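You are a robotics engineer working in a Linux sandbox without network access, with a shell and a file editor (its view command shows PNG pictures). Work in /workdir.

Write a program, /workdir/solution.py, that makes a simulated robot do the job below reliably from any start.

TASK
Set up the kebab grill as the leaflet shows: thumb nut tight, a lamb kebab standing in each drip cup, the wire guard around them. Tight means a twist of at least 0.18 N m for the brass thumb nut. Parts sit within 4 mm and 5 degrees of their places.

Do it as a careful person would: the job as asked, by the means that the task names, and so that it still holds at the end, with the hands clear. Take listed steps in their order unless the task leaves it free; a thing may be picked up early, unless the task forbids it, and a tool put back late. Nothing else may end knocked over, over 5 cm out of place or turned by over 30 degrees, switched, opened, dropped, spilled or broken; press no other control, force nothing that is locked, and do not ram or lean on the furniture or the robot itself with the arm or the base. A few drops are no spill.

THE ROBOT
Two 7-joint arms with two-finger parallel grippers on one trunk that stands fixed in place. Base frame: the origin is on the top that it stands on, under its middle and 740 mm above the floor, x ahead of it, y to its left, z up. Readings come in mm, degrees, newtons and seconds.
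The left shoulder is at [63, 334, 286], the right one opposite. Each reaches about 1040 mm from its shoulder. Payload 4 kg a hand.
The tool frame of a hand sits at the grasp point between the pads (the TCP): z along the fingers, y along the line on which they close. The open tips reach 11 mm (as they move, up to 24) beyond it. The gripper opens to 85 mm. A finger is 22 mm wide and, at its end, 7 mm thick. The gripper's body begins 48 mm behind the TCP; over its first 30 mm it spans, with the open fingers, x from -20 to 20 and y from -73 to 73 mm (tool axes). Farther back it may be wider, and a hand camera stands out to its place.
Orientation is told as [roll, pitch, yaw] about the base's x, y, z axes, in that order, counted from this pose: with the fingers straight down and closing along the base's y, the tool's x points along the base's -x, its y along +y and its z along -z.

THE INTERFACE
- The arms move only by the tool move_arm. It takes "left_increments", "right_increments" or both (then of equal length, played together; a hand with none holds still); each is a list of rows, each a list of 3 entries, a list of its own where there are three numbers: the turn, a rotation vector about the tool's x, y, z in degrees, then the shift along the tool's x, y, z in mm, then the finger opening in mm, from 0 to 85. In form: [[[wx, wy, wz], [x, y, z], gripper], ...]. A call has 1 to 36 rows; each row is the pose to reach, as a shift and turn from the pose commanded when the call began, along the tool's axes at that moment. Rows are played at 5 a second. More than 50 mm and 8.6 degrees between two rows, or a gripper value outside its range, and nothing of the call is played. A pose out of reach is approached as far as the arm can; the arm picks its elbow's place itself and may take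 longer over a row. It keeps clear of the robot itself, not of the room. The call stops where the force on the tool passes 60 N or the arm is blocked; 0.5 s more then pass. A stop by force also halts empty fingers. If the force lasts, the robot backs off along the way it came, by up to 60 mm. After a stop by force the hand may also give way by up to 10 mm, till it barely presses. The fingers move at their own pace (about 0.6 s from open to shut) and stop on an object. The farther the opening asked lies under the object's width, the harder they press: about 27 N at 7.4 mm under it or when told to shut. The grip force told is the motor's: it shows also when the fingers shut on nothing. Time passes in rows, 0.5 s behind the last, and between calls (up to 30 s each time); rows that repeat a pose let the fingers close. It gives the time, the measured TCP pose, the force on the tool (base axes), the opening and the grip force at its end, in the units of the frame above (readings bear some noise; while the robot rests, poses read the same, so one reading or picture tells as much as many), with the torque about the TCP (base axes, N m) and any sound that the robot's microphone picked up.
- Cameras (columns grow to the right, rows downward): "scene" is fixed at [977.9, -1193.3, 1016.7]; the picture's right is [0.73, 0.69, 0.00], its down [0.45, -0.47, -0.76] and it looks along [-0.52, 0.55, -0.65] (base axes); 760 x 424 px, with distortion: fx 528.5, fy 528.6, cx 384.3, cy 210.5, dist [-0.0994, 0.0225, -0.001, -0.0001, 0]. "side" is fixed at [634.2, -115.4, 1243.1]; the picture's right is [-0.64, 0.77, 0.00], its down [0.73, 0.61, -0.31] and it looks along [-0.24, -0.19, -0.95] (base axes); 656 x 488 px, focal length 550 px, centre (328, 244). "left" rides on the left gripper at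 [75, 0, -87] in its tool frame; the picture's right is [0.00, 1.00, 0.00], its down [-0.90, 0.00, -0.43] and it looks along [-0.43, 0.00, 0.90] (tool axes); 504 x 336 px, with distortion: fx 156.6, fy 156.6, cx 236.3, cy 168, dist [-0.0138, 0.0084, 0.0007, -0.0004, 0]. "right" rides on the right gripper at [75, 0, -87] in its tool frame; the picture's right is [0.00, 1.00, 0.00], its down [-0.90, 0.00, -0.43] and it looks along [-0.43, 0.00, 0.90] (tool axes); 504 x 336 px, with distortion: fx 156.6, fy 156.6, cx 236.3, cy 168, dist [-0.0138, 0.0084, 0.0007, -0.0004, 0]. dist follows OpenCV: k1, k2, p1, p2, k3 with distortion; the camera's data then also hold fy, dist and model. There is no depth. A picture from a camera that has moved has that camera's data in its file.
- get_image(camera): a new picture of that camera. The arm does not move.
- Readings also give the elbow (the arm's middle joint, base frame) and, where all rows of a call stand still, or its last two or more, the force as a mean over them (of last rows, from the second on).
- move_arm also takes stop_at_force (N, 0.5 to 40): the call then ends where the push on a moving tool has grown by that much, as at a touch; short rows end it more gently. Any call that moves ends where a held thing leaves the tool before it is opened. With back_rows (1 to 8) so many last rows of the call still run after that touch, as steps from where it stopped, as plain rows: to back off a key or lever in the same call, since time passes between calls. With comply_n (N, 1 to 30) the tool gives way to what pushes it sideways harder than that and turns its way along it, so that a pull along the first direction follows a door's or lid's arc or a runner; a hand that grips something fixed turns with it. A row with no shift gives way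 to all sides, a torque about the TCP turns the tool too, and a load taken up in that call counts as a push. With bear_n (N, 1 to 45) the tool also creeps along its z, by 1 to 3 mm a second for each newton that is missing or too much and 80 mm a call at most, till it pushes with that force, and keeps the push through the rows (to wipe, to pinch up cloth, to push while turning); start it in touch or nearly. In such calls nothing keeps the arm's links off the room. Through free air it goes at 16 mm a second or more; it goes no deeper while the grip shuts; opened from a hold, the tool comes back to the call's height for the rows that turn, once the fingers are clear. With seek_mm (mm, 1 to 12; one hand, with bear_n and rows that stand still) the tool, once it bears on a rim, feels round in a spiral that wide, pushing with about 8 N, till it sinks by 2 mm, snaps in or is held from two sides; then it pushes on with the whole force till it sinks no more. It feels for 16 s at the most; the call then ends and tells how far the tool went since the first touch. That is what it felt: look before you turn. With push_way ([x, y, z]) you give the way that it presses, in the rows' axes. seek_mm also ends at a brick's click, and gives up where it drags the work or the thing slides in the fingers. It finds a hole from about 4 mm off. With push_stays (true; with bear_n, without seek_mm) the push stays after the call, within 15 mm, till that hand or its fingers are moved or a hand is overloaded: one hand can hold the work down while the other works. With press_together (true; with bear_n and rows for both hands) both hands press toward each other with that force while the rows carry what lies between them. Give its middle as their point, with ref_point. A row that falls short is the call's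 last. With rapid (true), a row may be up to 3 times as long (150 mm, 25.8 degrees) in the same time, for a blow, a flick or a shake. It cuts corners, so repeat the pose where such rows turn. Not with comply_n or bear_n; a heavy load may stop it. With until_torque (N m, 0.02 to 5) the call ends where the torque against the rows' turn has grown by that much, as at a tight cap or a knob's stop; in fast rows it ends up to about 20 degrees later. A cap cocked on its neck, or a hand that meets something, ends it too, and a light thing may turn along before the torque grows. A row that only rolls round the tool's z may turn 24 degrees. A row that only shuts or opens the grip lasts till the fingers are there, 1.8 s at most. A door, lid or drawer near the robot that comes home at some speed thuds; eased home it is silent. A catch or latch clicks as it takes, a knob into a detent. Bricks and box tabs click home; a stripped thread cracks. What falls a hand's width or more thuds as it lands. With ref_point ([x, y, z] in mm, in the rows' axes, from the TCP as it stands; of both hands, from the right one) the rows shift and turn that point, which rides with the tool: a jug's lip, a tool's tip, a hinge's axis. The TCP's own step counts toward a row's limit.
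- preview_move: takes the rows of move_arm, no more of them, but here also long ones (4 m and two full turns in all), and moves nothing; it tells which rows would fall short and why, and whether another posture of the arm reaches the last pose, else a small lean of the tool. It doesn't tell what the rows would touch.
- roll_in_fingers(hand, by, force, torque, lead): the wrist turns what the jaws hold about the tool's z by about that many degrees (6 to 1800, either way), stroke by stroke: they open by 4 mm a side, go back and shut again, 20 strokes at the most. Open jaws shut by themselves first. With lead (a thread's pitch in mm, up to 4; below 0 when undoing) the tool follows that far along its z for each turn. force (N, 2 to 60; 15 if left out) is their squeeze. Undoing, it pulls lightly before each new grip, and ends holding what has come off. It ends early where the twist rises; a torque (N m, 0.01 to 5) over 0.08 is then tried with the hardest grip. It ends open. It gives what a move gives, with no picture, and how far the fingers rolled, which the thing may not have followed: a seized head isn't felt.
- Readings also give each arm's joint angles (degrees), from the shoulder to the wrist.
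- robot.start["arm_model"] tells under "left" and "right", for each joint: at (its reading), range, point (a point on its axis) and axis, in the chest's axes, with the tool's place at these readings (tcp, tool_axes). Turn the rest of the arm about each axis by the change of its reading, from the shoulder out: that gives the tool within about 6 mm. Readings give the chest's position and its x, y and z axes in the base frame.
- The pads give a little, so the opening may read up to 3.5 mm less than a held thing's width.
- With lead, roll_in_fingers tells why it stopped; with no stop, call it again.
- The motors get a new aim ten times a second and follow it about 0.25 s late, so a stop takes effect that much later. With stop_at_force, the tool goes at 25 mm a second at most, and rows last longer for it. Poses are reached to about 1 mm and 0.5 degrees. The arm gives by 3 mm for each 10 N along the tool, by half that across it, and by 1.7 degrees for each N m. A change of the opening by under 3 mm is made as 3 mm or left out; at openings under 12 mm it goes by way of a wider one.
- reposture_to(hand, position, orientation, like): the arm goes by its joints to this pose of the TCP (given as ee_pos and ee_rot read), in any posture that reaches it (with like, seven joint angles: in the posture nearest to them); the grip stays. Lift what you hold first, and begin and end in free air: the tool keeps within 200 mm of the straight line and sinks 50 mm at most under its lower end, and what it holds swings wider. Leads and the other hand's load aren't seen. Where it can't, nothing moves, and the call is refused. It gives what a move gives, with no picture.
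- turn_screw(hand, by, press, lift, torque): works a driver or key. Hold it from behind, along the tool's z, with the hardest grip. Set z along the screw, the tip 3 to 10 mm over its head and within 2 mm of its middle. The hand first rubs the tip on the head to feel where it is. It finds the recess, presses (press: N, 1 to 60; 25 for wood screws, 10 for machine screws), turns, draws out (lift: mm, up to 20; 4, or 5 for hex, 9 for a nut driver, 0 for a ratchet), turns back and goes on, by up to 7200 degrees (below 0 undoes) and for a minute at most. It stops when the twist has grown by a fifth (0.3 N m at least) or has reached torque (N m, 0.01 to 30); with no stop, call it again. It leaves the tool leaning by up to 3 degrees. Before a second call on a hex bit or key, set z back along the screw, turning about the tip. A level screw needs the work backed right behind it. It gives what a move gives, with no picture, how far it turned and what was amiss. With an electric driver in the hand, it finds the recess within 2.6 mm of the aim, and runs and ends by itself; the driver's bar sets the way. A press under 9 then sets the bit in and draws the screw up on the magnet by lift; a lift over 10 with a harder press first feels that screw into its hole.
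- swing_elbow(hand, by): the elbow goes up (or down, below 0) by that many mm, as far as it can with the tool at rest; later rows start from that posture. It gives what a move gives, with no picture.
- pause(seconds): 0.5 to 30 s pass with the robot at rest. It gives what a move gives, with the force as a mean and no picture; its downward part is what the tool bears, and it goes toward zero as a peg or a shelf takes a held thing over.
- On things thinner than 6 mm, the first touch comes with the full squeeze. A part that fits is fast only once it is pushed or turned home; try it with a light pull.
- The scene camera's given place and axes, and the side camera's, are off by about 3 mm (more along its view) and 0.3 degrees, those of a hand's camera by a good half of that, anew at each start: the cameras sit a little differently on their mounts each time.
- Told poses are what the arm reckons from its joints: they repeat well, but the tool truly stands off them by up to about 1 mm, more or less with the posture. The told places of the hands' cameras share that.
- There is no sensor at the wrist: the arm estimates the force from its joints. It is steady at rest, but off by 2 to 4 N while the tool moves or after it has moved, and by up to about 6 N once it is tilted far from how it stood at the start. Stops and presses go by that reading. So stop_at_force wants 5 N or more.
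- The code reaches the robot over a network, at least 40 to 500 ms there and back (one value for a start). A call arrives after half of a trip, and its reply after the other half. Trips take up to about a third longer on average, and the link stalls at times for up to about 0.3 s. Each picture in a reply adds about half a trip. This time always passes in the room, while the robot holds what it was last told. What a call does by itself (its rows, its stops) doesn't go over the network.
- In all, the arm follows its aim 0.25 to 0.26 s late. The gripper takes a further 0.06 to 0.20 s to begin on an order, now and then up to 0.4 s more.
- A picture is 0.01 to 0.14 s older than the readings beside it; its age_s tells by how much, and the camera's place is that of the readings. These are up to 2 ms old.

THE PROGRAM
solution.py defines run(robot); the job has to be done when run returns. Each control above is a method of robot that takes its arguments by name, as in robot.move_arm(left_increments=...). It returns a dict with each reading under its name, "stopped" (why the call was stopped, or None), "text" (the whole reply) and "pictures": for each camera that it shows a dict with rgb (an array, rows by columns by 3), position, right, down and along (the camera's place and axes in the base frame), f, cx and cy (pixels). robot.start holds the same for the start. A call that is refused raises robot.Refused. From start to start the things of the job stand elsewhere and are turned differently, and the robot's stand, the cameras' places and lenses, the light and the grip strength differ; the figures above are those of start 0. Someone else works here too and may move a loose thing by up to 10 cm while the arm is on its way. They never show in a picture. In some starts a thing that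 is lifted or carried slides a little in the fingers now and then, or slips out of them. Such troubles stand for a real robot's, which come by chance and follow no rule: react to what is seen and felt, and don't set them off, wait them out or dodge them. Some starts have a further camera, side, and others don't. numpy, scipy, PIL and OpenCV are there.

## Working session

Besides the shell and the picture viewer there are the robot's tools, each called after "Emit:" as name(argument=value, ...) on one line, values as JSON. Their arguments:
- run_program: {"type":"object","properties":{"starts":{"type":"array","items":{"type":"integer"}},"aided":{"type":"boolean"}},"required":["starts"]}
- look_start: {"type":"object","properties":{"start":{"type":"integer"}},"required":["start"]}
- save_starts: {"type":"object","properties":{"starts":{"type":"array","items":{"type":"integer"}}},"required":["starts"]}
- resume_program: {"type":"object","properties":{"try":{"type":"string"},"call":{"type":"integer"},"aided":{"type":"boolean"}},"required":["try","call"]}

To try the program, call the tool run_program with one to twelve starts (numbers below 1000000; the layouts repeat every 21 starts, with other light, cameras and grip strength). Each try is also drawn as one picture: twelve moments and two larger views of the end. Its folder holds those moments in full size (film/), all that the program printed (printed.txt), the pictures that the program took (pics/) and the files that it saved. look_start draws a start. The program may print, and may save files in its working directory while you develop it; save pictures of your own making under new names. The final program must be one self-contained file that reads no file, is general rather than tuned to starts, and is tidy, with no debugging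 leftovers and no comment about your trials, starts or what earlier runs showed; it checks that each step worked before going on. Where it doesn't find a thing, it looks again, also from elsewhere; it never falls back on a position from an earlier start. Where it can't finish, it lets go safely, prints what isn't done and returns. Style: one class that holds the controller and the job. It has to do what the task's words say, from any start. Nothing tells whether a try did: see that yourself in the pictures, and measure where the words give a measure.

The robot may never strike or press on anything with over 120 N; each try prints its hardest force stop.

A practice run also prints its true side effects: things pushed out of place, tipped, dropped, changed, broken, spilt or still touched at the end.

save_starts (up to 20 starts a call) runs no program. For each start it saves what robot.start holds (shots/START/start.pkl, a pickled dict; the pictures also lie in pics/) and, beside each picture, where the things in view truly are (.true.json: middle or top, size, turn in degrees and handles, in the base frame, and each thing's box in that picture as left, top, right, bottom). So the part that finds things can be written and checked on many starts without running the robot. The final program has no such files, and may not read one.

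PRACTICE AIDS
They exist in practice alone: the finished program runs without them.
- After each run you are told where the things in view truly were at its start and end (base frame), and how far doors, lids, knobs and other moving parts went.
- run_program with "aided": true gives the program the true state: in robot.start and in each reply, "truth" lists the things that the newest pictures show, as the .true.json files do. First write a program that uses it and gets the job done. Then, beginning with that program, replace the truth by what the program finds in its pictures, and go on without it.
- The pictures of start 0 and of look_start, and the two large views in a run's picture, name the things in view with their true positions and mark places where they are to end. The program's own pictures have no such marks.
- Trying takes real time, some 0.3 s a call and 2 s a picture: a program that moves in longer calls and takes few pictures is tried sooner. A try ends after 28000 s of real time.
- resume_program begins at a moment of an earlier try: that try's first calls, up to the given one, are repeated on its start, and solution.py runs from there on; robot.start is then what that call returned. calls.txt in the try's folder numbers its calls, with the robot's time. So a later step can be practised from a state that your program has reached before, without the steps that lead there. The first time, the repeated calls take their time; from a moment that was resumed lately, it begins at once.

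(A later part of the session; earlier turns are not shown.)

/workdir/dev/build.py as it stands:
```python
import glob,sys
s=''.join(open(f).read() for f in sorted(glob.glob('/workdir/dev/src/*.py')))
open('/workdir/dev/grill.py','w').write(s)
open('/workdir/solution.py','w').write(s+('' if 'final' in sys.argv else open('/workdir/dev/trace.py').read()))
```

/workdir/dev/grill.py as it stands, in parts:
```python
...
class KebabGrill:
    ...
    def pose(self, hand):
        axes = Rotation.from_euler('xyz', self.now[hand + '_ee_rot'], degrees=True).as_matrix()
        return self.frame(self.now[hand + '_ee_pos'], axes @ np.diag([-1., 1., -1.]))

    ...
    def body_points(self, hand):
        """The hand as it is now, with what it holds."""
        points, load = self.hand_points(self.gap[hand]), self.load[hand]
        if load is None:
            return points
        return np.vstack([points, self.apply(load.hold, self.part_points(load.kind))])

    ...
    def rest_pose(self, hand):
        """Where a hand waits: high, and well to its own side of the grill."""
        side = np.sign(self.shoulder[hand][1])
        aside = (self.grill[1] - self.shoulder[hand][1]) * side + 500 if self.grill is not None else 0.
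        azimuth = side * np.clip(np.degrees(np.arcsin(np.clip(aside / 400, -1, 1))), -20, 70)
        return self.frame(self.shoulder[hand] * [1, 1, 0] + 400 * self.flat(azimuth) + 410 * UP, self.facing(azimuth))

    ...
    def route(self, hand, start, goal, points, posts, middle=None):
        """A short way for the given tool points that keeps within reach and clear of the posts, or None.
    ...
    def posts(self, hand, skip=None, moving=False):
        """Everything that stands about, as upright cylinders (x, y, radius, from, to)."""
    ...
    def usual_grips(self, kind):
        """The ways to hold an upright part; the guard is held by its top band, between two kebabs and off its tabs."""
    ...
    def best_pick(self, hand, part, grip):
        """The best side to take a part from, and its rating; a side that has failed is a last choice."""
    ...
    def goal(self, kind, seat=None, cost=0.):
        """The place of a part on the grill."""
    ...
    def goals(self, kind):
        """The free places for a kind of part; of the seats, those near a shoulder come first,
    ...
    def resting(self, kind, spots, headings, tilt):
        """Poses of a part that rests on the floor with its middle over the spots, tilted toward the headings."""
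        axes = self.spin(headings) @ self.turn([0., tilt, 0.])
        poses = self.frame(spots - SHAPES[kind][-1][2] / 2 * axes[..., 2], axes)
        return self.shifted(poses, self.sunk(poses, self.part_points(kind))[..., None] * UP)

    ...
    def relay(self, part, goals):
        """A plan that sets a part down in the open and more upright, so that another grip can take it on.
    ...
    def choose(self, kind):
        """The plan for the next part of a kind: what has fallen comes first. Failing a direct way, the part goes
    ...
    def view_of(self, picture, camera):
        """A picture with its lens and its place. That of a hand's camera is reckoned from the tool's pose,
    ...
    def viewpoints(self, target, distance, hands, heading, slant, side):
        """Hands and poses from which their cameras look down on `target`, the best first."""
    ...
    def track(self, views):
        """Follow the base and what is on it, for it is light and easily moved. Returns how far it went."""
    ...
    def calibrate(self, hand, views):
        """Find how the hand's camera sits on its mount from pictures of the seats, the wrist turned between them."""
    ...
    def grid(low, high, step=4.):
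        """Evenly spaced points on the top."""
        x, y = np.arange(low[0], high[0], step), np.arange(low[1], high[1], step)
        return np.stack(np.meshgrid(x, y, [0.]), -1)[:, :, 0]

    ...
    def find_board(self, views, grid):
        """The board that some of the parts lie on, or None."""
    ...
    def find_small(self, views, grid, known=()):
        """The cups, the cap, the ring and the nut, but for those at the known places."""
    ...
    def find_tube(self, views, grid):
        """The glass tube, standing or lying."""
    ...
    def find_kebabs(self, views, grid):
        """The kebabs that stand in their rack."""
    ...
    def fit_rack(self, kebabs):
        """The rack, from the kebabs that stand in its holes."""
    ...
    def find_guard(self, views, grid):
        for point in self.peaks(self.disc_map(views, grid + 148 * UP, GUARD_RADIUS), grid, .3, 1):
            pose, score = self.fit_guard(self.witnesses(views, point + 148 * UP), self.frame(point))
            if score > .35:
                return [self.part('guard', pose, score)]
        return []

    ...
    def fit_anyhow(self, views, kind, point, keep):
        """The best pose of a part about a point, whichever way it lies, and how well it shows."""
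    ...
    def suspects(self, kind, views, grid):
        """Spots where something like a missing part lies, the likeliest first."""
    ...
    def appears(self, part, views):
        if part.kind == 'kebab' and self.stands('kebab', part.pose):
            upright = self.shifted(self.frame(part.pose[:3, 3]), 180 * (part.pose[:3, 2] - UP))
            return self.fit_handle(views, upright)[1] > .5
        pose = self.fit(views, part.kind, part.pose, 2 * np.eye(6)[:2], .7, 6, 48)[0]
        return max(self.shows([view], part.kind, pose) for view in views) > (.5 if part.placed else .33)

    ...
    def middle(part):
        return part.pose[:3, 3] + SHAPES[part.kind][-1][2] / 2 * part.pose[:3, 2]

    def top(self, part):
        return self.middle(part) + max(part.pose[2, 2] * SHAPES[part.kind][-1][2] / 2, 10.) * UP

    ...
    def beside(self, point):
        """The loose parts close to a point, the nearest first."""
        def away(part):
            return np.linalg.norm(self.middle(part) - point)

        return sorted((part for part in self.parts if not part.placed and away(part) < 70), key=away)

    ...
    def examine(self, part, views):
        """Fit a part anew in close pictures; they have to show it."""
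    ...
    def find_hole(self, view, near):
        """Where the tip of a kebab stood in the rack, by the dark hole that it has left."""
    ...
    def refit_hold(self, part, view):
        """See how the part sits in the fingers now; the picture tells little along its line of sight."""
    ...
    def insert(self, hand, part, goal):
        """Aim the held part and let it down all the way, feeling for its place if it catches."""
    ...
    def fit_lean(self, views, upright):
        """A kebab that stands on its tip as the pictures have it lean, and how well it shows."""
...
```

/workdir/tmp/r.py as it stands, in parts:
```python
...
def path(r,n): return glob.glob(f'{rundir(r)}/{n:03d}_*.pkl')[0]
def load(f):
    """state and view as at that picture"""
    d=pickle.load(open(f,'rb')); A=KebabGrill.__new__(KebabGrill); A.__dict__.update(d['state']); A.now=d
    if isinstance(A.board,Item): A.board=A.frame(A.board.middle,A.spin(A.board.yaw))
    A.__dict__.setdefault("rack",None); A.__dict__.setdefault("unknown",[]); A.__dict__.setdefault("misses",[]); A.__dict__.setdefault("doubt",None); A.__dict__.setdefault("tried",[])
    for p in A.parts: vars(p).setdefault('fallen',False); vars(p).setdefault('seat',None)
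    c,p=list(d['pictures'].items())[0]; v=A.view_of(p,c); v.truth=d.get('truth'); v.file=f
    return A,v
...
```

```bash
cd /workdir && for f in 2_plan 3_vision 4_find; do sed -i '1i\\' dev/src/$f.py; done; python dev/build.py final; python - <<'E'
import re
s=open('/workdir/dev/grill.py').read()
for m in re.finditer(r'\n\n\n+(.*)',s): print(s[:m.start()].count('\n'), repr(m.group(0)[:60]))
for m in re.finditer(r'[^\n]\n    # -----',s): print('noblank',s[:m.start()].count('\n'))
E
cd tmp && cat > eq.py <<'E'
import sys,importlib,pickle,glob,copy,numpy as np
sys.path.insert(0,'/workdir/dev')
def run(name):
    M=importlib.import_module(name); K=M.KebabGrill; out=[]
    def L(n,r='040_start48'):
        d=pickle.load(open(glob.glob(f'/workdir/runs/{r}/{n:03d}_*.pkl')[0],'rb')); A=K.__new__(K); A.__dict__.update(d['state']); A.now=d
        c,p=list(d['pictures'].items())[0]; return A,A.view_of(p,c)
    def add(tag,x): out.append((tag,np.array(x,float).ravel()))
    A,_=L(26); V=[L(n)[1] for n in range(10,22)]; grid=A.grid(A.grill+[-260,-660,0],A.grill+[270,660,0])
    add('board',A.find_board(V,grid)); ks=A.find_kebabs(V,grid); add('keb',[p.pose for p in ks]); add('rack',A.fit_rack(ks))
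    add('small',[p.pose for p in A.find_small(V,grid)]); add('tube',[p.pose for p in A.find_tube(V,grid)]); add('guard',[p.pose for p in A.find_guard(V,grid)])
    for k in('kebab','cup','nut'): add('sus',A.suspects(k,V,grid))
    A,v=L(9); A.calibrate(v.camera,[L(n)[1] for n in (6,7,8,9)]); add('cal',A.mount[v.camera])
    for n,k in((27,'ring'),(56,'cup'),(84,'kebab'),(103,'kebab'),(114,'kebab'),(53,'nut')):
        A,v=L(n); p=A.doubt; pl=A.choose(k); add('choose',[pl.pick,pl.put]); A.examine(p,[v]); add('ex',p.pose)
        add('vp',[s.pose for s in A.viewpoints(A.top(p),200.,M.HANDS,0.,20.,30.)[:5]])
        add('beside',[q.pose for q in A.beside(A.middle(p))]); add('app',A.appears(p,[v]))
        A.misses=[pl.pick]; add('bp',A.best_pick(pl.hand,pl.part,pl.grip)[1])
        if k in('cup','nut','ring'):
            p.pose=A.resting(k,A.middle(p)*[1,1,0],np.array(0.),90.); pl=A.relay(p,A.goals(k)); add('relay',[pl.pick,pl.put] if pl else [])
    for n in(29,35,39,55,58,86,87):
        A,v=L(n); p=A.load[v.camera]; A.refit_hold(p,v); add('hold',p.hold); add('track',A.track([v])); add('g',A.grill)
        if n==86: add('hole',A.find_hole(v,p.pose[:3,3]*[1,1,0]))
        r=A.route(v.camera,A.aim[v.camera],A.rest_pose(v.camera),A.body_points(v.camera),A.posts(v.camera,moving=True),p.hold@[0,0,10,1.]); add('route',r if r is not None else [])
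    A,v=L(52); f=A.fit_anyhow([L(n)[1] for n in(50,51,52)],'nut',A.middle(A.parts[-1]),5); add('any',f[0]); add('any',f[1])
    A,v=L(102); f=A.fit_anyhow([L(n)[1] for n in(100,101,102)],'kebab',A.middle(A.parts[-1]),5); add('any',f[0]); add('any',f[1])
    A,v=L(90); f=A.fit_lean([L(89)[1],v],A.goal('kebab',A.doubt.seat).pose); add('lean',f[0]); add('lean',f[1])
    add('ug',[g.local for k in M.GRIPS for g in A.usual_grips(k)])
    return out
a,b=run('before'),run('grill')
for (t,x),(_,y) in zip(a,b): print(t,len(x),'same' if x.shape==y.shape and np.allclose(x,y,atol=1e-6) else 'DIFF',end='; ')
E
time python eq.py
```

```text
101 '\n\n\nclass KebabGrill:'
2136 '\n\n\ndef run(robot):'
board 16 same; keb 112 same; rack 16 same; small 160 same; tube 16 same; guard 16 same; sus 12 same; sus 18 same; sus 18 same; cal 16 same; choose 32 same; ex 16 same; vp 80 same; beside 16 same; app 1 same; bp 16 same; relay 32 same; choose 32 same; ex 16 same; vp 80 same; beside 16 same; app 1 same; bp 16 same; relay 32 same; choose 32 same; ex 16 same; vp 80 same; beside 80 same; app 1 same; bp 16 same; choose 32 same; ex 16 same; vp 80 same; beside 16 same; app 1 same; bp 16 same; choose 32 same; ex 16 same; vp 80 same; beside 16 same; app 1 same; bp 16 same; choose 32 same; ex 16 same; vp 80 same; beside 48 same; app 1 same; bp 16 same; relay 32 same; hold 16 same; track 1 same; g 3 same; route 256 same; hold 16 same; track 1 same; g 3 same; route 352 same; hold 16 same; track 1 same; g 3 same; route 224 same; hold 16 same; track 1 same; g 3 same; route 368 same; hold 16 same; track 1 same; g 3 same; route 304 same; hold 16 same; track 1 same; g 3 same; hole 3 same; route 384 same; hold 16 same; track 1 same; g 3 same; route 224 same; any 16 same; any 1 same; any 16 same; any 1 same;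 lean 16 same; lean 1 same; ug 1760 same; 
real	1m37.164s
user	1m35.789s
sys	0m1.999s
```

```bash
cd /workdir && python dev/build.py && python -c "import solution"
```

```text
(no output)
```

Emit:
run_program(starts=[107,110,117,118,119,120,121,122,123,124,48,60], aided=true)

```text
start 107: the program ran to its end; ended at 1290 s after 657 calls; force stops 0; side effects: kebab2 broken; kebab4 broken; picture: runs/044_start107/film.png
truly, at the start (base frame, mm): orange grill base middle [243.0, -292.0, 102.0], turned 89.0 degrees; ceramic ring middle [145.0, -490.0, 14.0], turned 110.0 degrees; glass tube middle [245.0, -841.0, 23.0], turned 180.0 degrees; tube cap middle [223.0, -524.0, 17.0], turned -95.0 degrees; drip cup middle [404.0, -757.0, 21.0], turned 179.0 degrees; lamb kebab middle [383.0, -129.0, 100.0], turned 90.0 degrees; drip cup middle [417.0, -627.0, 27.0], turned -69.0 degrees; lamb kebab middle [323.0, -132.0, 100.0], turned 140.0 degrees; drip cup middle [375.0, -553.0, 27.0], turned 90.0 degrees; lamb kebab middle [263.0, -129.0, 100.0], turned -170.0 degrees; drip cup middle [450.0, -313.0, 17.0], turned -48.0 degrees; lamb kebab middle [207.0, -133.0, 100.0], turned -120.0 degrees; drip cup middle [321.0, -639.0, 27.0], turned 62.0 degrees; lamb kebab middle [357.0, -81.0, 100.0], turned -70.0 degrees; drip cup middle [156.0, -613.0, 22.0], turned -175.0 degrees; lamb kebab middle [297.0, -77.0, 100.0], turned -20.0 degrees
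truly, at the end (base frame, mm): orange grill base middle [243.0, -292.0, 102.0], turned 89.0 degrees; ceramic ring middle [244.0, -293.0, 56.0], turned 59.0 degrees; glass tube middle [244.0, -293.0, 123.0], turned -134.0 degrees; tube cap middle [243.0, -293.0, 189.0], turned -86.0 degrees; drip cup middle [230.0, -226.0, 65.0], turned -136.0 degrees; lamb kebab middle [287.0, -244.0, 148.0], turned 109.0 degrees; drip cup middle [182.0, -320.0, 65.0], turned -12.0 degrees; lamb kebab middle [290.0, -349.0, 148.0], turned 109.0 degrees; drip cup middle [287.0, -240.0, 65.0], turned -170.0 degrees; lamb kebab middle [310.0, -297.0, 148.0], turned 110.0 degrees; drip cup middle [312.0, -294.0, 65.0], turned -117.0 degrees; lamb kebab middle [177.0, -321.0, 148.0], turned -142.0 degrees; drip cup middle [228.0, -359.0, 65.0], turned 151.0 degrees; lamb kebab middle [231.0, -232.0, 148.0], turned 60.0 degrees; drip cup middle [182.0, -262.0, 65.0], turned -71.0 degrees; lamb kebab middle [184.0, -262.0, 148.0], turned 0.0 degrees

start 110: the program ran to its end; ended at 1930 s after 980 calls; force stops 0; side effects: kebab5 broken; picture: runs/044_start110/film.png
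truly, at the start (base frame, mm): orange grill base middle [245.0, 0.0, 102.0], turned 90.0 degrees; ceramic ring middle [215.0, -179.0, 19.0], turned 90.0 degrees; glass tube middle [274.0, -487.0, 65.0], turned -142.0 degrees; tube cap middle [152.0, -268.0, 9.0], turned 178.0 degrees; drip cup middle [401.0, -390.0, 27.0], turned -177.0 degrees; lamb kebab middle [383.0, 171.0, 100.0], turned 90.0 degrees; drip cup middle [372.0, -493.0, 17.0], turned 128.0 degrees; lamb kebab middle [323.0, 168.0, 100.0], turned 140.0 degrees; drip cup middle [375.0, -253.0, 27.0], turned 90.0 degrees; lamb kebab middle [263.0, 171.0, 100.0], turned -170.0 degrees; drip cup middle [436.0, -151.0, 21.0], turned -103.0 degrees; lamb kebab middle [207.0, 167.0, 100.0], turned -120.0 degrees; drip cup middle [279.0, -397.0, 27.0], turned 94.0 degrees; lamb kebab middle [357.0, 219.0, 100.0], turned -70.0 degrees; drip cup middle [176.0, -341.0, 27.0], turned -175.0 degrees; lamb kebab middle [297.0, 223.0, 100.0], turned -20.0 degrees
truly, at the end (base frame, mm): orange grill base middle [245.0, 0.0, 102.0], turned 90.0 degrees; ceramic ring middle [245.0, 0.0, 56.0], turned 54.0 degrees; glass tube middle [245.0, -1.0, 123.0], turned -73.0 degrees; tube cap middle [245.0, -1.0, 189.0], turned -152.0 degrees; drip cup middle [184.0, -29.0, 65.0], turned 30.0 degrees; lamb kebab middle [180.0, 28.0, 148.0], turned 111.0 degrees; drip cup middle [230.0, -66.0, 65.0], turned 148.0 degrees; lamb kebab middle [291.0, 55.0, 148.0], turned -20.0 degrees; drip cup middle [288.0, -53.0, 65.0], turned -131.0 degrees; lamb kebab middle [285.0, -55.0, 148.0], turned -160.0 degrees; drip cup middle [287.0, 53.0, 65.0], turned 71.0 degrees; lamb kebab middle [235.0, -63.0, 148.0], turned 110.0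 degrees; drip cup middle [314.0, 0.0, 65.0], turned 48.0 degrees; lamb kebab middle [179.0, -31.0, 148.0], turned -169.0 degrees; drip cup middle [185.0, 29.0, 65.0], turned -32.0 degrees; lamb kebab middle [318.0, 3.0, 148.0], turned -158.0 degrees

start 117: the program ran to its end; ended at 1336 s after 607 calls; force stops 0; side effects: none; picture: runs/044_start117/film.png
truly, at the start (base frame, mm): orange grill base middle [245.0, 600.0, 102.0], turned 90.0 degrees; ceramic ring middle [215.0, 421.0, 19.0], turned 90.0 degrees; glass tube middle [242.0, 56.0, 22.0], turned 180.0 degrees; tube cap middle [176.0, 334.0, 17.0], turned -160.0 degrees; drip cup middle [351.0, 197.0, 27.0], turned 145.0 degrees; lamb kebab middle [383.0, 771.0, 100.0], turned 90.0 degrees; drip cup middle [375.0, 273.0, 27.0], turned 90.0 degrees; lamb kebab middle [323.0, 768.0, 100.0], turned 140.0 degrees; drip cup middle [375.0, 347.0, 27.0], turned 90.0 degrees; lamb kebab middle [263.0, 771.0, 100.0], turned -170.0 degrees; drip cup middle [437.0, 369.0, 18.0], turned -15.0 degrees; lamb kebab middle [207.0, 767.0, 100.0], turned -120.0 degrees; drip cup middle [328.0, 127.0, 17.0], turned -170.0 degrees; lamb kebab middle [357.0, 819.0, 100.0], turned -70.0 degrees; drip cup middle [295.0, 273.0, 27.0], turned 90.0 degrees; lamb kebab middle [297.0, 823.0, 100.0], turned -20.0 degrees
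truly, at the end (base frame, mm): orange grill base middle [245.0, 600.0, 102.0], turned 90.0 degrees; ceramic ring middle [246.0, 600.0, 56.0], turned 50.0 degrees; glass tube middle [245.0, 600.0, 123.0], turned -75.0 degrees; tube cap middle [245.0, 600.0, 189.0], turned 110.0 degrees; drip cup middle [184.0, 631.0, 65.0], turned -28.0 degrees; lamb kebab middle [313.0, 602.0, 148.0], turned 110.0 degrees; drip cup middle [289.0, 653.0, 65.0], turned 120.0 degrees; lamb kebab middle [234.0, 671.0, 148.0], turned 180.0 degrees; drip cup middle [314.0, 600.0, 65.0], turned 80.0 degrees; lamb kebab middle [285.0, 654.0, 148.0], turned -170.0 degrees; drip cup middle [230.0, 667.0, 65.0], turned 108.0 degrees; lamb kebab middle [232.0, 530.0, 148.0], turned -59.0 degrees; drip cup middle [230.0, 535.0, 65.0], turned -130.0 degrees; lamb kebab middle [180.0, 574.0, 148.0], turned -40.0 degrees; drip cup middle [184.0, 572.0, 65.0], turned -91.0 degrees; lamb kebab middle [184.0, 633.0, 148.0], turned 99.0 degrees

start 118: the program ran to its end; ended at 1292 s after 624 calls; force stops 0; side effects: none; picture: runs/044_start118/film.png
truly, at the start (base frame, mm): orange grill base middle [345.0, -300.0, 102.0], turned 90.0 degrees; ceramic ring middle [315.0, -479.0, 19.0], turned 90.0 degrees; glass tube middle [362.0, -693.0, 75.0], turned -137.0 degrees; tube cap middle [279.0, -550.0, 17.0], turned 163.0 degrees; drip cup middle [233.0, -630.0, 17.0], turned 138.0 degrees; lamb kebab middle [483.0, -129.0, 100.0], turned 90.0 degrees; drip cup middle [443.0, -627.0, 27.0], turned -139.0 degrees; lamb kebab middle [423.0, -132.0, 100.0], turned 140.0 degrees; drip cup middle [509.0, -557.0, 27.0], turned -88.0 degrees; lamb kebab middle [363.0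, -129.0, 100.0], turned -170.0 degrees; drip cup middle [533.0, -486.0, 22.0], turned -129.0 degrees; lamb kebab middle [307.0, -133.0, 100.0], turned -120.0 degrees; drip cup middle [477.0, -728.0, 27.0], turned 1.0 degrees; lamb kebab middle [457.0, -81.0, 100.0], turned -70.0 degrees; drip cup middle [327.0, -781.0, 17.0], turned 70.0 degrees; lamb kebab middle [397.0, -77.0, 100.0], turned -20.0 degrees
truly, at the end (base frame, mm): orange grill base middle [345.0, -300.0, 102.0], turned 90.0 degrees; ceramic ring middle [345.0, -299.0, 56.0], turned 160.0 degrees; glass tube middle [345.0, -299.0, 123.0], turned -97.0 degrees; tube cap middle [345.0, -299.0, 189.0], turned -27.0 degrees; drip cup middle [284.0, -270.0, 65.0], turned -113.0 degrees; lamb kebab middle [384.0, -249.0, 148.0], turned 21.0 degrees; drip cup middle [388.0, -353.0, 65.0], turned 161.0 degrees; lamb kebab middle [388.0, -352.0, 148.0], turned 129.0 degrees; drip cup middle [414.0, -300.0, 65.0], turned -147.0 degrees; lamb kebab middle [412.0, -297.0, 148.0], turned 109.0 degrees; drip cup middle [330.0, -233.0, 65.0], turned 131.0 degrees; lamb kebab middle [280.0, -332.0, 148.0], turned -130.0 degrees; drip cup middle [331.0, -366.0, 65.0], turned -120.0 degrees; lamb kebab middle [332.0, -237.0, 148.0], turned -110.0 degrees; drip cup middle [283.0, -329.0, 65.0], turned -27.0 degrees; lamb kebab middle [281.0, -266.0, 148.0], turned -170.0 degrees

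start 119: the program ran to its end; ended at 1378 s after 668 calls; force stops 0; side effects: none; picture: runs/044_start119/film.png
truly, at the start (base frame, mm): orange grill base middle [295.0, -250.0, 102.0], turned 90.0 degrees; ceramic ring middle [265.0, -429.0, 19.0], turned 90.0 degrees; glass tube middle [422.0, -798.0, 23.0], turned 0.0 degrees; tube cap middle [207.0, -545.0, 12.0], turned -163.0 degrees; drip cup middle [299.0, -618.0, 27.0], turned -87.0 degrees; lamb kebab middle [434.0, -84.0, 100.0], turned 87.0 degrees; drip cup middle [396.0, -571.0, 27.0], turned 179.0 degrees; lamb kebab middle [374.0, -83.0, 100.0], turned 137.0 degrees; drip cup middle [425.0, -503.0, 27.0], turned 90.0 degrees; lamb kebab middle [314.0, -78.0, 100.0], turned -173.0 degrees; drip cup middle [486.0, -428.0, 18.0], turned -16.0 degrees; lamb kebab middle [258.0, -79.0, 100.0], turned -123.0 degrees; drip cup middle [232.0, -737.0, 17.0], turned 126.0 degrees; lamb kebab middle [410.0, -34.0, 100.0], turned -73.0 degrees; drip cup middle [487.0, -622.0, 18.0], turned 3.0 degrees; lamb kebab middle [351.0, -28.0, 100.0], turned -23.0 degrees
truly, at the end (base frame, mm): orange grill base middle [295.0, -250.0, 102.0], turned 90.0 degrees; ceramic ring middle [295.0, -250.0, 56.0], turned 120.0 degrees; glass tube middle [294.0, -250.0, 123.0], turned -55.0 degrees; tube cap middle [295.0, -250.0, 189.0], turned -73.0 degrees; drip cup middle [338.0, -197.0, 65.0], turned -7.0 degrees; lamb kebab middle [339.0, -192.0, 148.0], turned 98.0 degrees; drip cup middle [338.0, -302.0, 65.0], turned -81.0 degrees; lamb kebab middle [285.0, -185.0, 148.0], turned -34.0 degrees; drip cup middle [234.0, -278.0, 65.0], turned 141.0 degrees; lamb kebab middle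 [364.0, -253.0, 148.0], turned -92.0 degrees; drip cup middle [280.0, -184.0, 65.0], turned 50.0 degrees; lamb kebab middle [231.0, -276.0, 148.0], turned -123.0 degrees; drip cup middle [233.0, -220.0, 65.0], turned -154.0 degrees; lamb kebab middle [334.0, -304.0, 148.0], turned 157.0 degrees; drip cup middle [281.0, -316.0, 65.0], turned -49.0 degrees; lamb kebab middle [237.0, -219.0, 148.0], turned -20.0 degrees

start 120: the program ran to its end; ended at 1520 s after 704 calls; force stops 0; side effects: none; picture: runs/044_start120/film.png
truly, at the start (base frame, mm): orange grill base middle [345.0, -300.0, 102.0], turned 90.0 degrees; ceramic ring middle [242.0, -487.0, 9.0], turned -2.0 degrees; glass tube middle [294.0, -673.0, 75.0], turned -25.0 degrees; tube cap middle [315.0, -553.0, 17.0], turned 90.0 degrees; drip cup middle [534.0, -685.0, 22.0], turned -137.0 degrees; lamb kebab middle [483.0, -129.0, 100.0], turned 90.0 degrees; drip cup middle [296.0, -781.0, 17.0], turned -27.0 degrees; lamb kebab middle [423.0, -132.0, 100.0], turned 140.0 degrees; drip cup middle [475.0, -553.0, 27.0], turned 90.0 degrees; lamb kebab middle [363.0, -129.0, 100.0], turned -170.0 degrees; drip cup middle [544.0, -498.0, 17.0], turned -19.0 degrees; lamb kebab middle [307.0, -133.0, 100.0], turned -120.0 degrees; drip cup middle [410.0, -635.0, 27.0], turned -150.0 degrees; lamb kebab middle [457.0, -81.0, 100.0], turned -70.0 degrees; drip cup middle [406.0, -793.0, 17.0], turned 145.0 degrees; lamb kebab middle [397.0, -77.0, 100.0], turned -20.0 degrees
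truly, at the end (base frame, mm): orange grill base middle [345.0, -300.0, 102.0], turned 90.0 degrees; ceramic ring middle [345.0, -300.0, 56.0], turned -51.0 degrees; glass tube middle [345.0, -301.0, 123.0], turned 55.0 degrees; tube cap middle [346.0, -300.0, 189.0], turned -161.0 degrees; drip cup middle [329.0, -234.0, 65.0], turned 151.0 degrees; lamb kebab middle [390.0, -244.0, 148.0], turned 29.0 degrees; drip cup middle [387.0, -247.0, 65.0], turned 79.0 degrees; lamb kebab middle [392.0, -355.0, 148.0], turned 129.0 degrees; drip cup middle [413.0, -299.0, 65.0], turned 170.0 degrees; lamb kebab middle [411.0, -302.0, 148.0], turned -90.0 degrees; drip cup middle [388.0, -353.0, 65.0], turned -70.0 degrees; lamb kebab middle [284.0, -331.0, 148.0], turned -95.0 degrees; drip cup middle [283.0, -271.0, 65.0], turned 108.0 degrees; lamb kebab middle [327.0, -233.0, 148.0], turned -101.0 degrees; drip cup middle [284.0, -330.0, 65.0], turned -5.0 degrees; lamb kebab middle [332.0, -367.0, 148.0], turned 140.0 degrees

start 121: the program ran to its end; ended at 1262 s after 653 calls; force stops 0; side effects: none; picture: runs/044_start121/film.png
truly, at the start (base frame, mm): orange grill base middle [245.0, 600.0, 102.0], turned 90.0 degrees; ceramic ring middle [215.0, 421.0, 19.0], turned 90.0 degrees; glass tube middle [215.0, 199.0, 75.0], turned 90.0 degrees; tube cap middle [155.0, 350.0, 12.0], turned 79.0 degrees; drip cup middle [391.0, 161.0, 27.0], turned -108.0 degrees; lamb kebab middle [383.0, 771.0, 100.0], turned 90.0 degrees; drip cup middle [143.0, 196.0, 17.0], turned 180.0 degrees; lamb kebab middle [323.0, 768.0, 100.0], turned 140.0 degrees; drip cup middle [385.0, 303.0, 27.0], turned 92.0 degrees; lamb kebab middle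 [263.0, 771.0, 100.0], turned -170.0 degrees; drip cup middle [435.0, 637.0, 17.0], turned 153.0 degrees; lamb kebab middle [207.0, 767.0, 100.0], turned -120.0 degrees; drip cup middle [187.0, 126.0, 17.0], turned 158.0 degrees; lamb kebab middle [357.0, 819.0, 100.0], turned -70.0 degrees; drip cup middle [271.0, 121.0, 17.0], turned -57.0 degrees; lamb kebab middle [297.0, 823.0, 100.0], turned -20.0 degrees
truly, at the end (base frame, mm): orange grill base middle [245.0, 600.0, 102.0], turned 90.0 degrees; ceramic ring middle [244.0, 600.0, 56.0], turned 50.0 degrees; glass tube middle [244.0, 599.0, 123.0], turned 80.0 degrees; tube cap middle [245.0, 600.0, 189.0], turned 99.0 degrees; drip cup middle [288.0, 547.0, 65.0], turned -169.0 degrees; lamb kebab middle [311.0, 603.0, 148.0], turned 129.0 degrees; drip cup middle [183.0, 630.0, 65.0], turned -38.0 degrees; lamb kebab middle [291.0, 652.0, 148.0], turned 138.0 degrees; drip cup middle [313.0, 600.0, 65.0], turned 101.0 degrees; lamb kebab middle [234.0, 667.0, 148.0], turned 49.0 degrees; drip cup middle [229.0, 666.0, 65.0], turned 1.0 degrees; lamb kebab middle [230.0, 529.0, 148.0], turned -20.0 degrees; drip cup middle [287.0, 653.0, 65.0], turned 176.0 degrees; lamb kebab middle [186.0, 626.0, 148.0], turned 89.0 degrees; drip cup middle [230.0, 535.0, 65.0], turned -18.0 degrees; lamb kebab middle [179.0, 567.0, 148.0], turned -1.0 degrees

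start 122: the program ran to its end; ended at 1291 s after 649 calls; force stops 0; side effects: none; picture: runs/044_start122/film.png
truly, at the start (base frame, mm): orange grill base middle [244.0, -309.0, 102.0], turned 91.0 degrees; ceramic ring middle [157.0, -502.0, 15.0], turned -176.0 degrees; glass tube middle [149.0, -752.0, 65.0], turned -150.0 degrees; tube cap middle [156.0, -570.0, 12.0], turned -179.0 degrees; drip cup middle [409.0, -725.0, 27.0], turned -179.0 degrees; lamb kebab middle [383.0, -129.0, 100.0], turned 90.0 degrees; drip cup middle [272.0, -777.0, 17.0], turned -110.0 degrees; lamb kebab middle [323.0, -132.0, 100.0], turned 140.0 degrees; drip cup middle [433.0, -559.0, 22.0], turned -18.0 degrees; lamb kebab middle [263.0, -129.0, 100.0], turned -170.0 degrees; drip cup middle [433.0, -483.0, 22.0], turned -7.0 degrees; lamb kebab middle [207.0, -133.0, 100.0], turned -120.0 degrees; drip cup middle [362.0, -652.0, 27.0], turned -6.0 degrees; lamb kebab middle [357.0, -81.0, 100.0], turned -70.0 degrees; drip cup middle [153.0, -665.0, 18.0], turned 136.0 degrees; lamb kebab middle [297.0, -77.0, 100.0], turned -20.0 degrees
truly, at the end (base frame, mm): orange grill base middle [244.0, -309.0, 102.0], turned 91.0 degrees; ceramic ring middle [244.0, -308.0, 56.0], turned -155.0 degrees; glass tube middle [245.0, -308.0, 123.0], turned -79.0 degrees; tube cap middle [244.0, -309.0, 189.0], turned 132.0 degrees; drip cup middle [288.0, -361.0, 65.0], turned -107.0 degrees; lamb kebab middle [284.0, -251.0, 148.0], turned 111.0 degrees; drip cup middle [229.0, -376.0, 65.0], turned -48.0 degrees; lamb kebab middle [283.0, -359.0, 148.0], turned 110.0 degrees; drip cup middle [183.0, -340.0, 65.0], turned 77.0 degrees; lamb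 kebab middle [312.0, -311.0, 148.0], turned -89.0 degrees; drip cup middle [228.0, -243.0, 65.0], turned 50.0 degrees; lamb kebab middle [179.0, -340.0, 148.0], turned -148.0 degrees; drip cup middle [312.0, -306.0, 65.0], turned 24.0 degrees; lamb kebab middle [226.0, -372.0, 148.0], turned 151.0 degrees; drip cup middle [183.0, -280.0, 65.0], turned -104.0 degrees; lamb kebab middle [181.0, -282.0, 148.0], turned -18.0 degrees

start 123: the program ran to its end; ended at 1573 s after 695 calls; force stops 0; side effects: none; picture: runs/044_start123/film.png
truly, at the start (base frame, mm): orange grill base middle [245.0, -240.0, 102.0], turned 88.0 degrees; ceramic ring middle [224.0, -497.0, 19.0], turned -110.0 degrees; glass tube middle [66.0, -654.0, 22.0], turned 92.0 degrees; tube cap middle [142.0, -475.0, 7.0], turned 125.0 degrees; drip cup middle [281.0, -628.0, 27.0], turned 76.0 degrees; lamb kebab middle [383.0, -79.0, 100.0], turned 90.0 degrees; drip cup middle [357.0, -633.0, 27.0], turned 61.0 degrees; lamb kebab middle [323.0, -82.0, 100.0], turned 140.0 degrees; drip cup middle [375.0, -503.0, 27.0], turned 90.0 degrees; lamb kebab middle [263.0, -79.0, 100.0], turned -170.0 degrees; drip cup middle [450.0, -422.0, 17.0], turned -55.0 degrees; lamb kebab middle [207.0, -83.0, 100.0], turned -120.0 degrees; drip cup middle [257.0, -720.0, 17.0], turned 173.0 degrees; lamb kebab middle [357.0, -31.0, 100.0], turned -70.0 degrees; drip cup middle [355.0, -730.0, 17.0], turned 110.0 degrees; lamb kebab middle [297.0, -27.0, 100.0], turned -20.0 degrees
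truly, at the end (base frame, mm): orange grill base middle [245.0, -240.0, 102.0], turned 88.0 degrees; ceramic ring middle [245.0, -239.0, 56.0], turned -160.0 degrees; glass tube middle [245.0, -238.0, 123.0], turned -7.0 degrees; tube cap middle [245.0, -239.0, 189.0], turned -118.0 degrees; drip cup middle [289.0, -189.0, 65.0], turned 158.0 degrees; lamb kebab middle [232.0, -170.0, 148.0], turned 98.0 degrees; drip cup middle [313.0, -241.0, 65.0], turned 139.0 degrees; lamb kebab middle [315.0, -238.0, 148.0], turned -162.0 degrees; drip cup middle [182.0, -266.0, 65.0], turned -61.0 degrees; lamb kebab middle [289.0, -187.0, 148.0], turned 8.0 degrees; drip cup middle [231.0, -172.0, 65.0], turned 103.0 degrees; lamb kebab middle [178.0, -270.0, 148.0], turned 87.0 degrees; drip cup middle [226.0, -306.0, 65.0], turned -101.0 degrees; lamb kebab middle [183.0, -212.0, 148.0], turned 37.0 degrees; drip cup middle [184.0, -207.0, 65.0], turned -42.0 degrees; lamb kebab middle [290.0, -296.0, 148.0], turned -132.0 degrees

start 124: the program ran to its end; ended at 1219 s after 635 calls; force stops 0; side effects: none; picture: runs/044_start124/film.png
truly, at the start (base frame, mm): orange grill base middle [245.0, -250.0, 102.0], turned 90.0 degrees; ceramic ring middle [215.0, -429.0, 19.0], turned 90.0 degrees; glass tube middle [221.0, -678.0, 75.0], turned -169.0 degrees; tube cap middle [215.0, -503.0, 17.0], turned 90.0 degrees; drip cup middle [434.0, -599.0, 22.0], turned -108.0 degrees; lamb kebab middle [383.0, -79.0, 100.0], turned 90.0 degrees; drip cup middle [433.0, -700.0, 18.0], turned 5.0 degrees; lamb kebab middle [323.0, -82.0, 100.0], turned 140.0 degrees; drip cup middle [375.0, -503.0, 27.0], turned 90.0 degrees; lamb kebab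 middle [263.0, -79.0, 100.0], turned -170.0 degrees; drip cup middle [428.0, -340.0, 17.0], turned 107.0 degrees; lamb kebab middle [207.0, -83.0, 100.0], turned -120.0 degrees; drip cup middle [311.0, -611.0, 27.0], turned 74.0 degrees; lamb kebab middle [357.0, -31.0, 100.0], turned -70.0 degrees; drip cup middle [149.0, -695.0, 17.0], turned -120.0 degrees; lamb kebab middle [297.0, -27.0, 100.0], turned -20.0 degrees
truly, at the end (base frame, mm): orange grill base middle [245.0, -250.0, 102.0], turned 90.0 degrees; ceramic ring middle [245.0, -250.0, 56.0], turned 140.0 degrees; glass tube middle [245.0, -250.0, 123.0], turned 51.0 degrees; tube cap middle [245.0, -250.0, 189.0], turned 97.0 degrees; drip cup middle [183.0, -280.0, 65.0], turned -9.0 degrees; lamb kebab middle [284.0, -199.0, 148.0], turned -110.0 degrees; drip cup middle [287.0, -302.0, 65.0], turned -9.0 degrees; lamb kebab middle [288.0, -302.0, 148.0], turned 120.0 degrees; drip cup middle [230.0, -183.0, 65.0], turned 180.0 degrees; lamb kebab middle [311.0, -252.0, 148.0], turned -169.0 degrees; drip cup middle [288.0, -196.0, 65.0], turned 80.0 degrees; lamb kebab middle [232.0, -187.0, 148.0], turned -100.0 degrees; drip cup middle [184.0, -220.0, 65.0], turned -67.0 degrees; lamb kebab middle [235.0, -313.0, 148.0], turned 140.0 degrees; drip cup middle [314.0, -250.0, 65.0], turned 0.0 degrees; lamb kebab middle [184.0, -276.0, 148.0], turned -19.0 degrees

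start 48: the program ran to its end; ended at 1352 s after 672 calls; force stops 0; side effects: none; picture: runs/044_start48/film.png
truly, at the start (base frame, mm): orange grill base middle [244.0, -301.0, 102.0], turned 90.0 degrees; ceramic ring middle [215.0, -479.0, 19.0], turned 90.0 degrees; glass tube middle [66.0, -629.0, 22.0], turned -86.0 degrees; tube cap middle [145.0, -540.0, 7.0], turned -118.0 degrees; drip cup middle [300.0, -699.0, 27.0], turned 134.0 degrees; lamb kebab middle [383.0, -129.0, 100.0], turned 90.0 degrees; drip cup middle [216.0, -780.0, 17.0], turned 109.0 degrees; lamb kebab middle [323.0, -132.0, 100.0], turned 140.0 degrees; drip cup middle [375.0, -553.0, 27.0], turned 90.0 degrees; lamb kebab middle [263.0, -129.0, 100.0], turned -170.0 degrees; drip cup middle [437.0, -491.0, 18.0], turned 178.0 degrees; lamb kebab middle [207.0, -133.0, 100.0], turned -120.0 degrees; drip cup middle [315.0, -781.0, 17.0], turned 132.0 degrees; lamb kebab middle [357.0, -81.0, 100.0], turned -70.0 degrees; drip cup middle [295.0, -627.0, 27.0], turned 90.0 degrees; lamb kebab middle [297.0, -77.0, 100.0], turned -20.0 degrees
truly, at the end (base frame, mm): orange grill base middle [244.0, -301.0, 102.0], turned 90.0 degrees; ceramic ring middle [244.0, -301.0, 56.0], turned 130.0 degrees; glass tube middle [244.0, -302.0, 123.0], turned 72.0 degrees; tube cap middle [245.0, -301.0, 189.0], turned -28.0 degrees; drip cup middle [183.0, -271.0, 65.0], turned 13.0 degrees; lamb kebab middle [290.0, -245.0, 148.0], turned -150.0 degrees; drip cup middle [230.0, -368.0, 65.0], turned 168.0 degrees; lamb kebab middle [283.0, -352.0, 148.0], turned 109.0 degrees; drip cup middle [313.0, -301.0, 65.0], turned 159.0 degrees; lamb kebab middle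 [315.0, -304.0, 148.0], turned -90.0 degrees; drip cup middle [230.0, -234.0, 65.0], turned -132.0 degrees; lamb kebab middle [225.0, -366.0, 148.0], turned -161.0 degrees; drip cup middle [182.0, -331.0, 65.0], turned 23.0 degrees; lamb kebab middle [227.0, -238.0, 148.0], turned 60.0 degrees; drip cup middle [287.0, -355.0, 65.0], turned 149.0 degrees; lamb kebab middle [183.0, -271.0, 148.0], turned 10.0 degrees

start 60: the program ran to its end; ended at 1476 s after 716 calls; force stops 0; side effects: none; picture: runs/044_start60/film.png
truly, at the start (base frame, mm): orange grill base middle [245.0, -240.0, 102.0], turned 88.0 degrees; ceramic ring middle [224.0, -497.0, 19.0], turned -110.0 degrees; glass tube middle [67.0, -654.0, 22.0], turned 92.0 degrees; tube cap middle [142.0, -475.0, 7.0], turned 125.0 degrees; drip cup middle [281.0, -628.0, 27.0], turned 76.0 degrees; lamb kebab middle [383.0, -79.0, 100.0], turned 90.0 degrees; drip cup middle [357.0, -633.0, 27.0], turned 61.0 degrees; lamb kebab middle [323.0, -82.0, 100.0], turned 140.0 degrees; drip cup middle [375.0, -503.0, 27.0], turned 90.0 degrees; lamb kebab middle [263.0, -79.0, 100.0], turned -170.0 degrees; drip cup middle [450.0, -422.0, 17.0], turned -55.0 degrees; lamb kebab middle [207.0, -83.0, 100.0], turned -120.0 degrees; drip cup middle [257.0, -720.0, 17.0], turned 173.0 degrees; lamb kebab middle [357.0, -31.0, 100.0], turned -70.0 degrees; drip cup middle [355.0, -730.0, 17.0], turned 111.0 degrees; lamb kebab middle [297.0, -27.0, 100.0], turned -20.0 degrees
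truly, at the end (base frame, mm): orange grill base middle [310.0, -249.0, 102.0], turned 88.0 degrees; ceramic ring middle [310.0, -249.0, 56.0], turned -132.0 degrees; glass tube middle [309.0, -248.0, 123.0], turned 33.0 degrees; tube cap middle [309.0, -249.0, 189.0], turned -118.0 degrees; drip cup middle [349.0, -304.0, 65.0], turned 56.0 degrees; lamb kebab middle [350.0, -196.0, 148.0], turned -115.0 degrees; drip cup middle [354.0, -197.0, 65.0], turned 157.0 degrees; lamb kebab middle [380.0, -249.0, 148.0], turned 37.0 degrees; drip cup middle [298.0, -182.0, 65.0], turned 178.0 degrees; lamb kebab middle [355.0, -303.0, 148.0], turned 8.0 degrees; drip cup middle [378.0, -253.0, 65.0], turned -4.0 degrees; lamb kebab middle [251.0, -276.0, 148.0], turned -133.0 degrees; drip cup middle [247.0, -276.0, 65.0], turned 98.0 degrees; lamb kebab middle [294.0, -310.0, 148.0], turned 78.0 degrees; drip cup middle [292.0, -316.0, 65.0], turned 127.0 degrees; lamb kebab middle [303.0, -181.0, 148.0], turned 118.0 degrees
```

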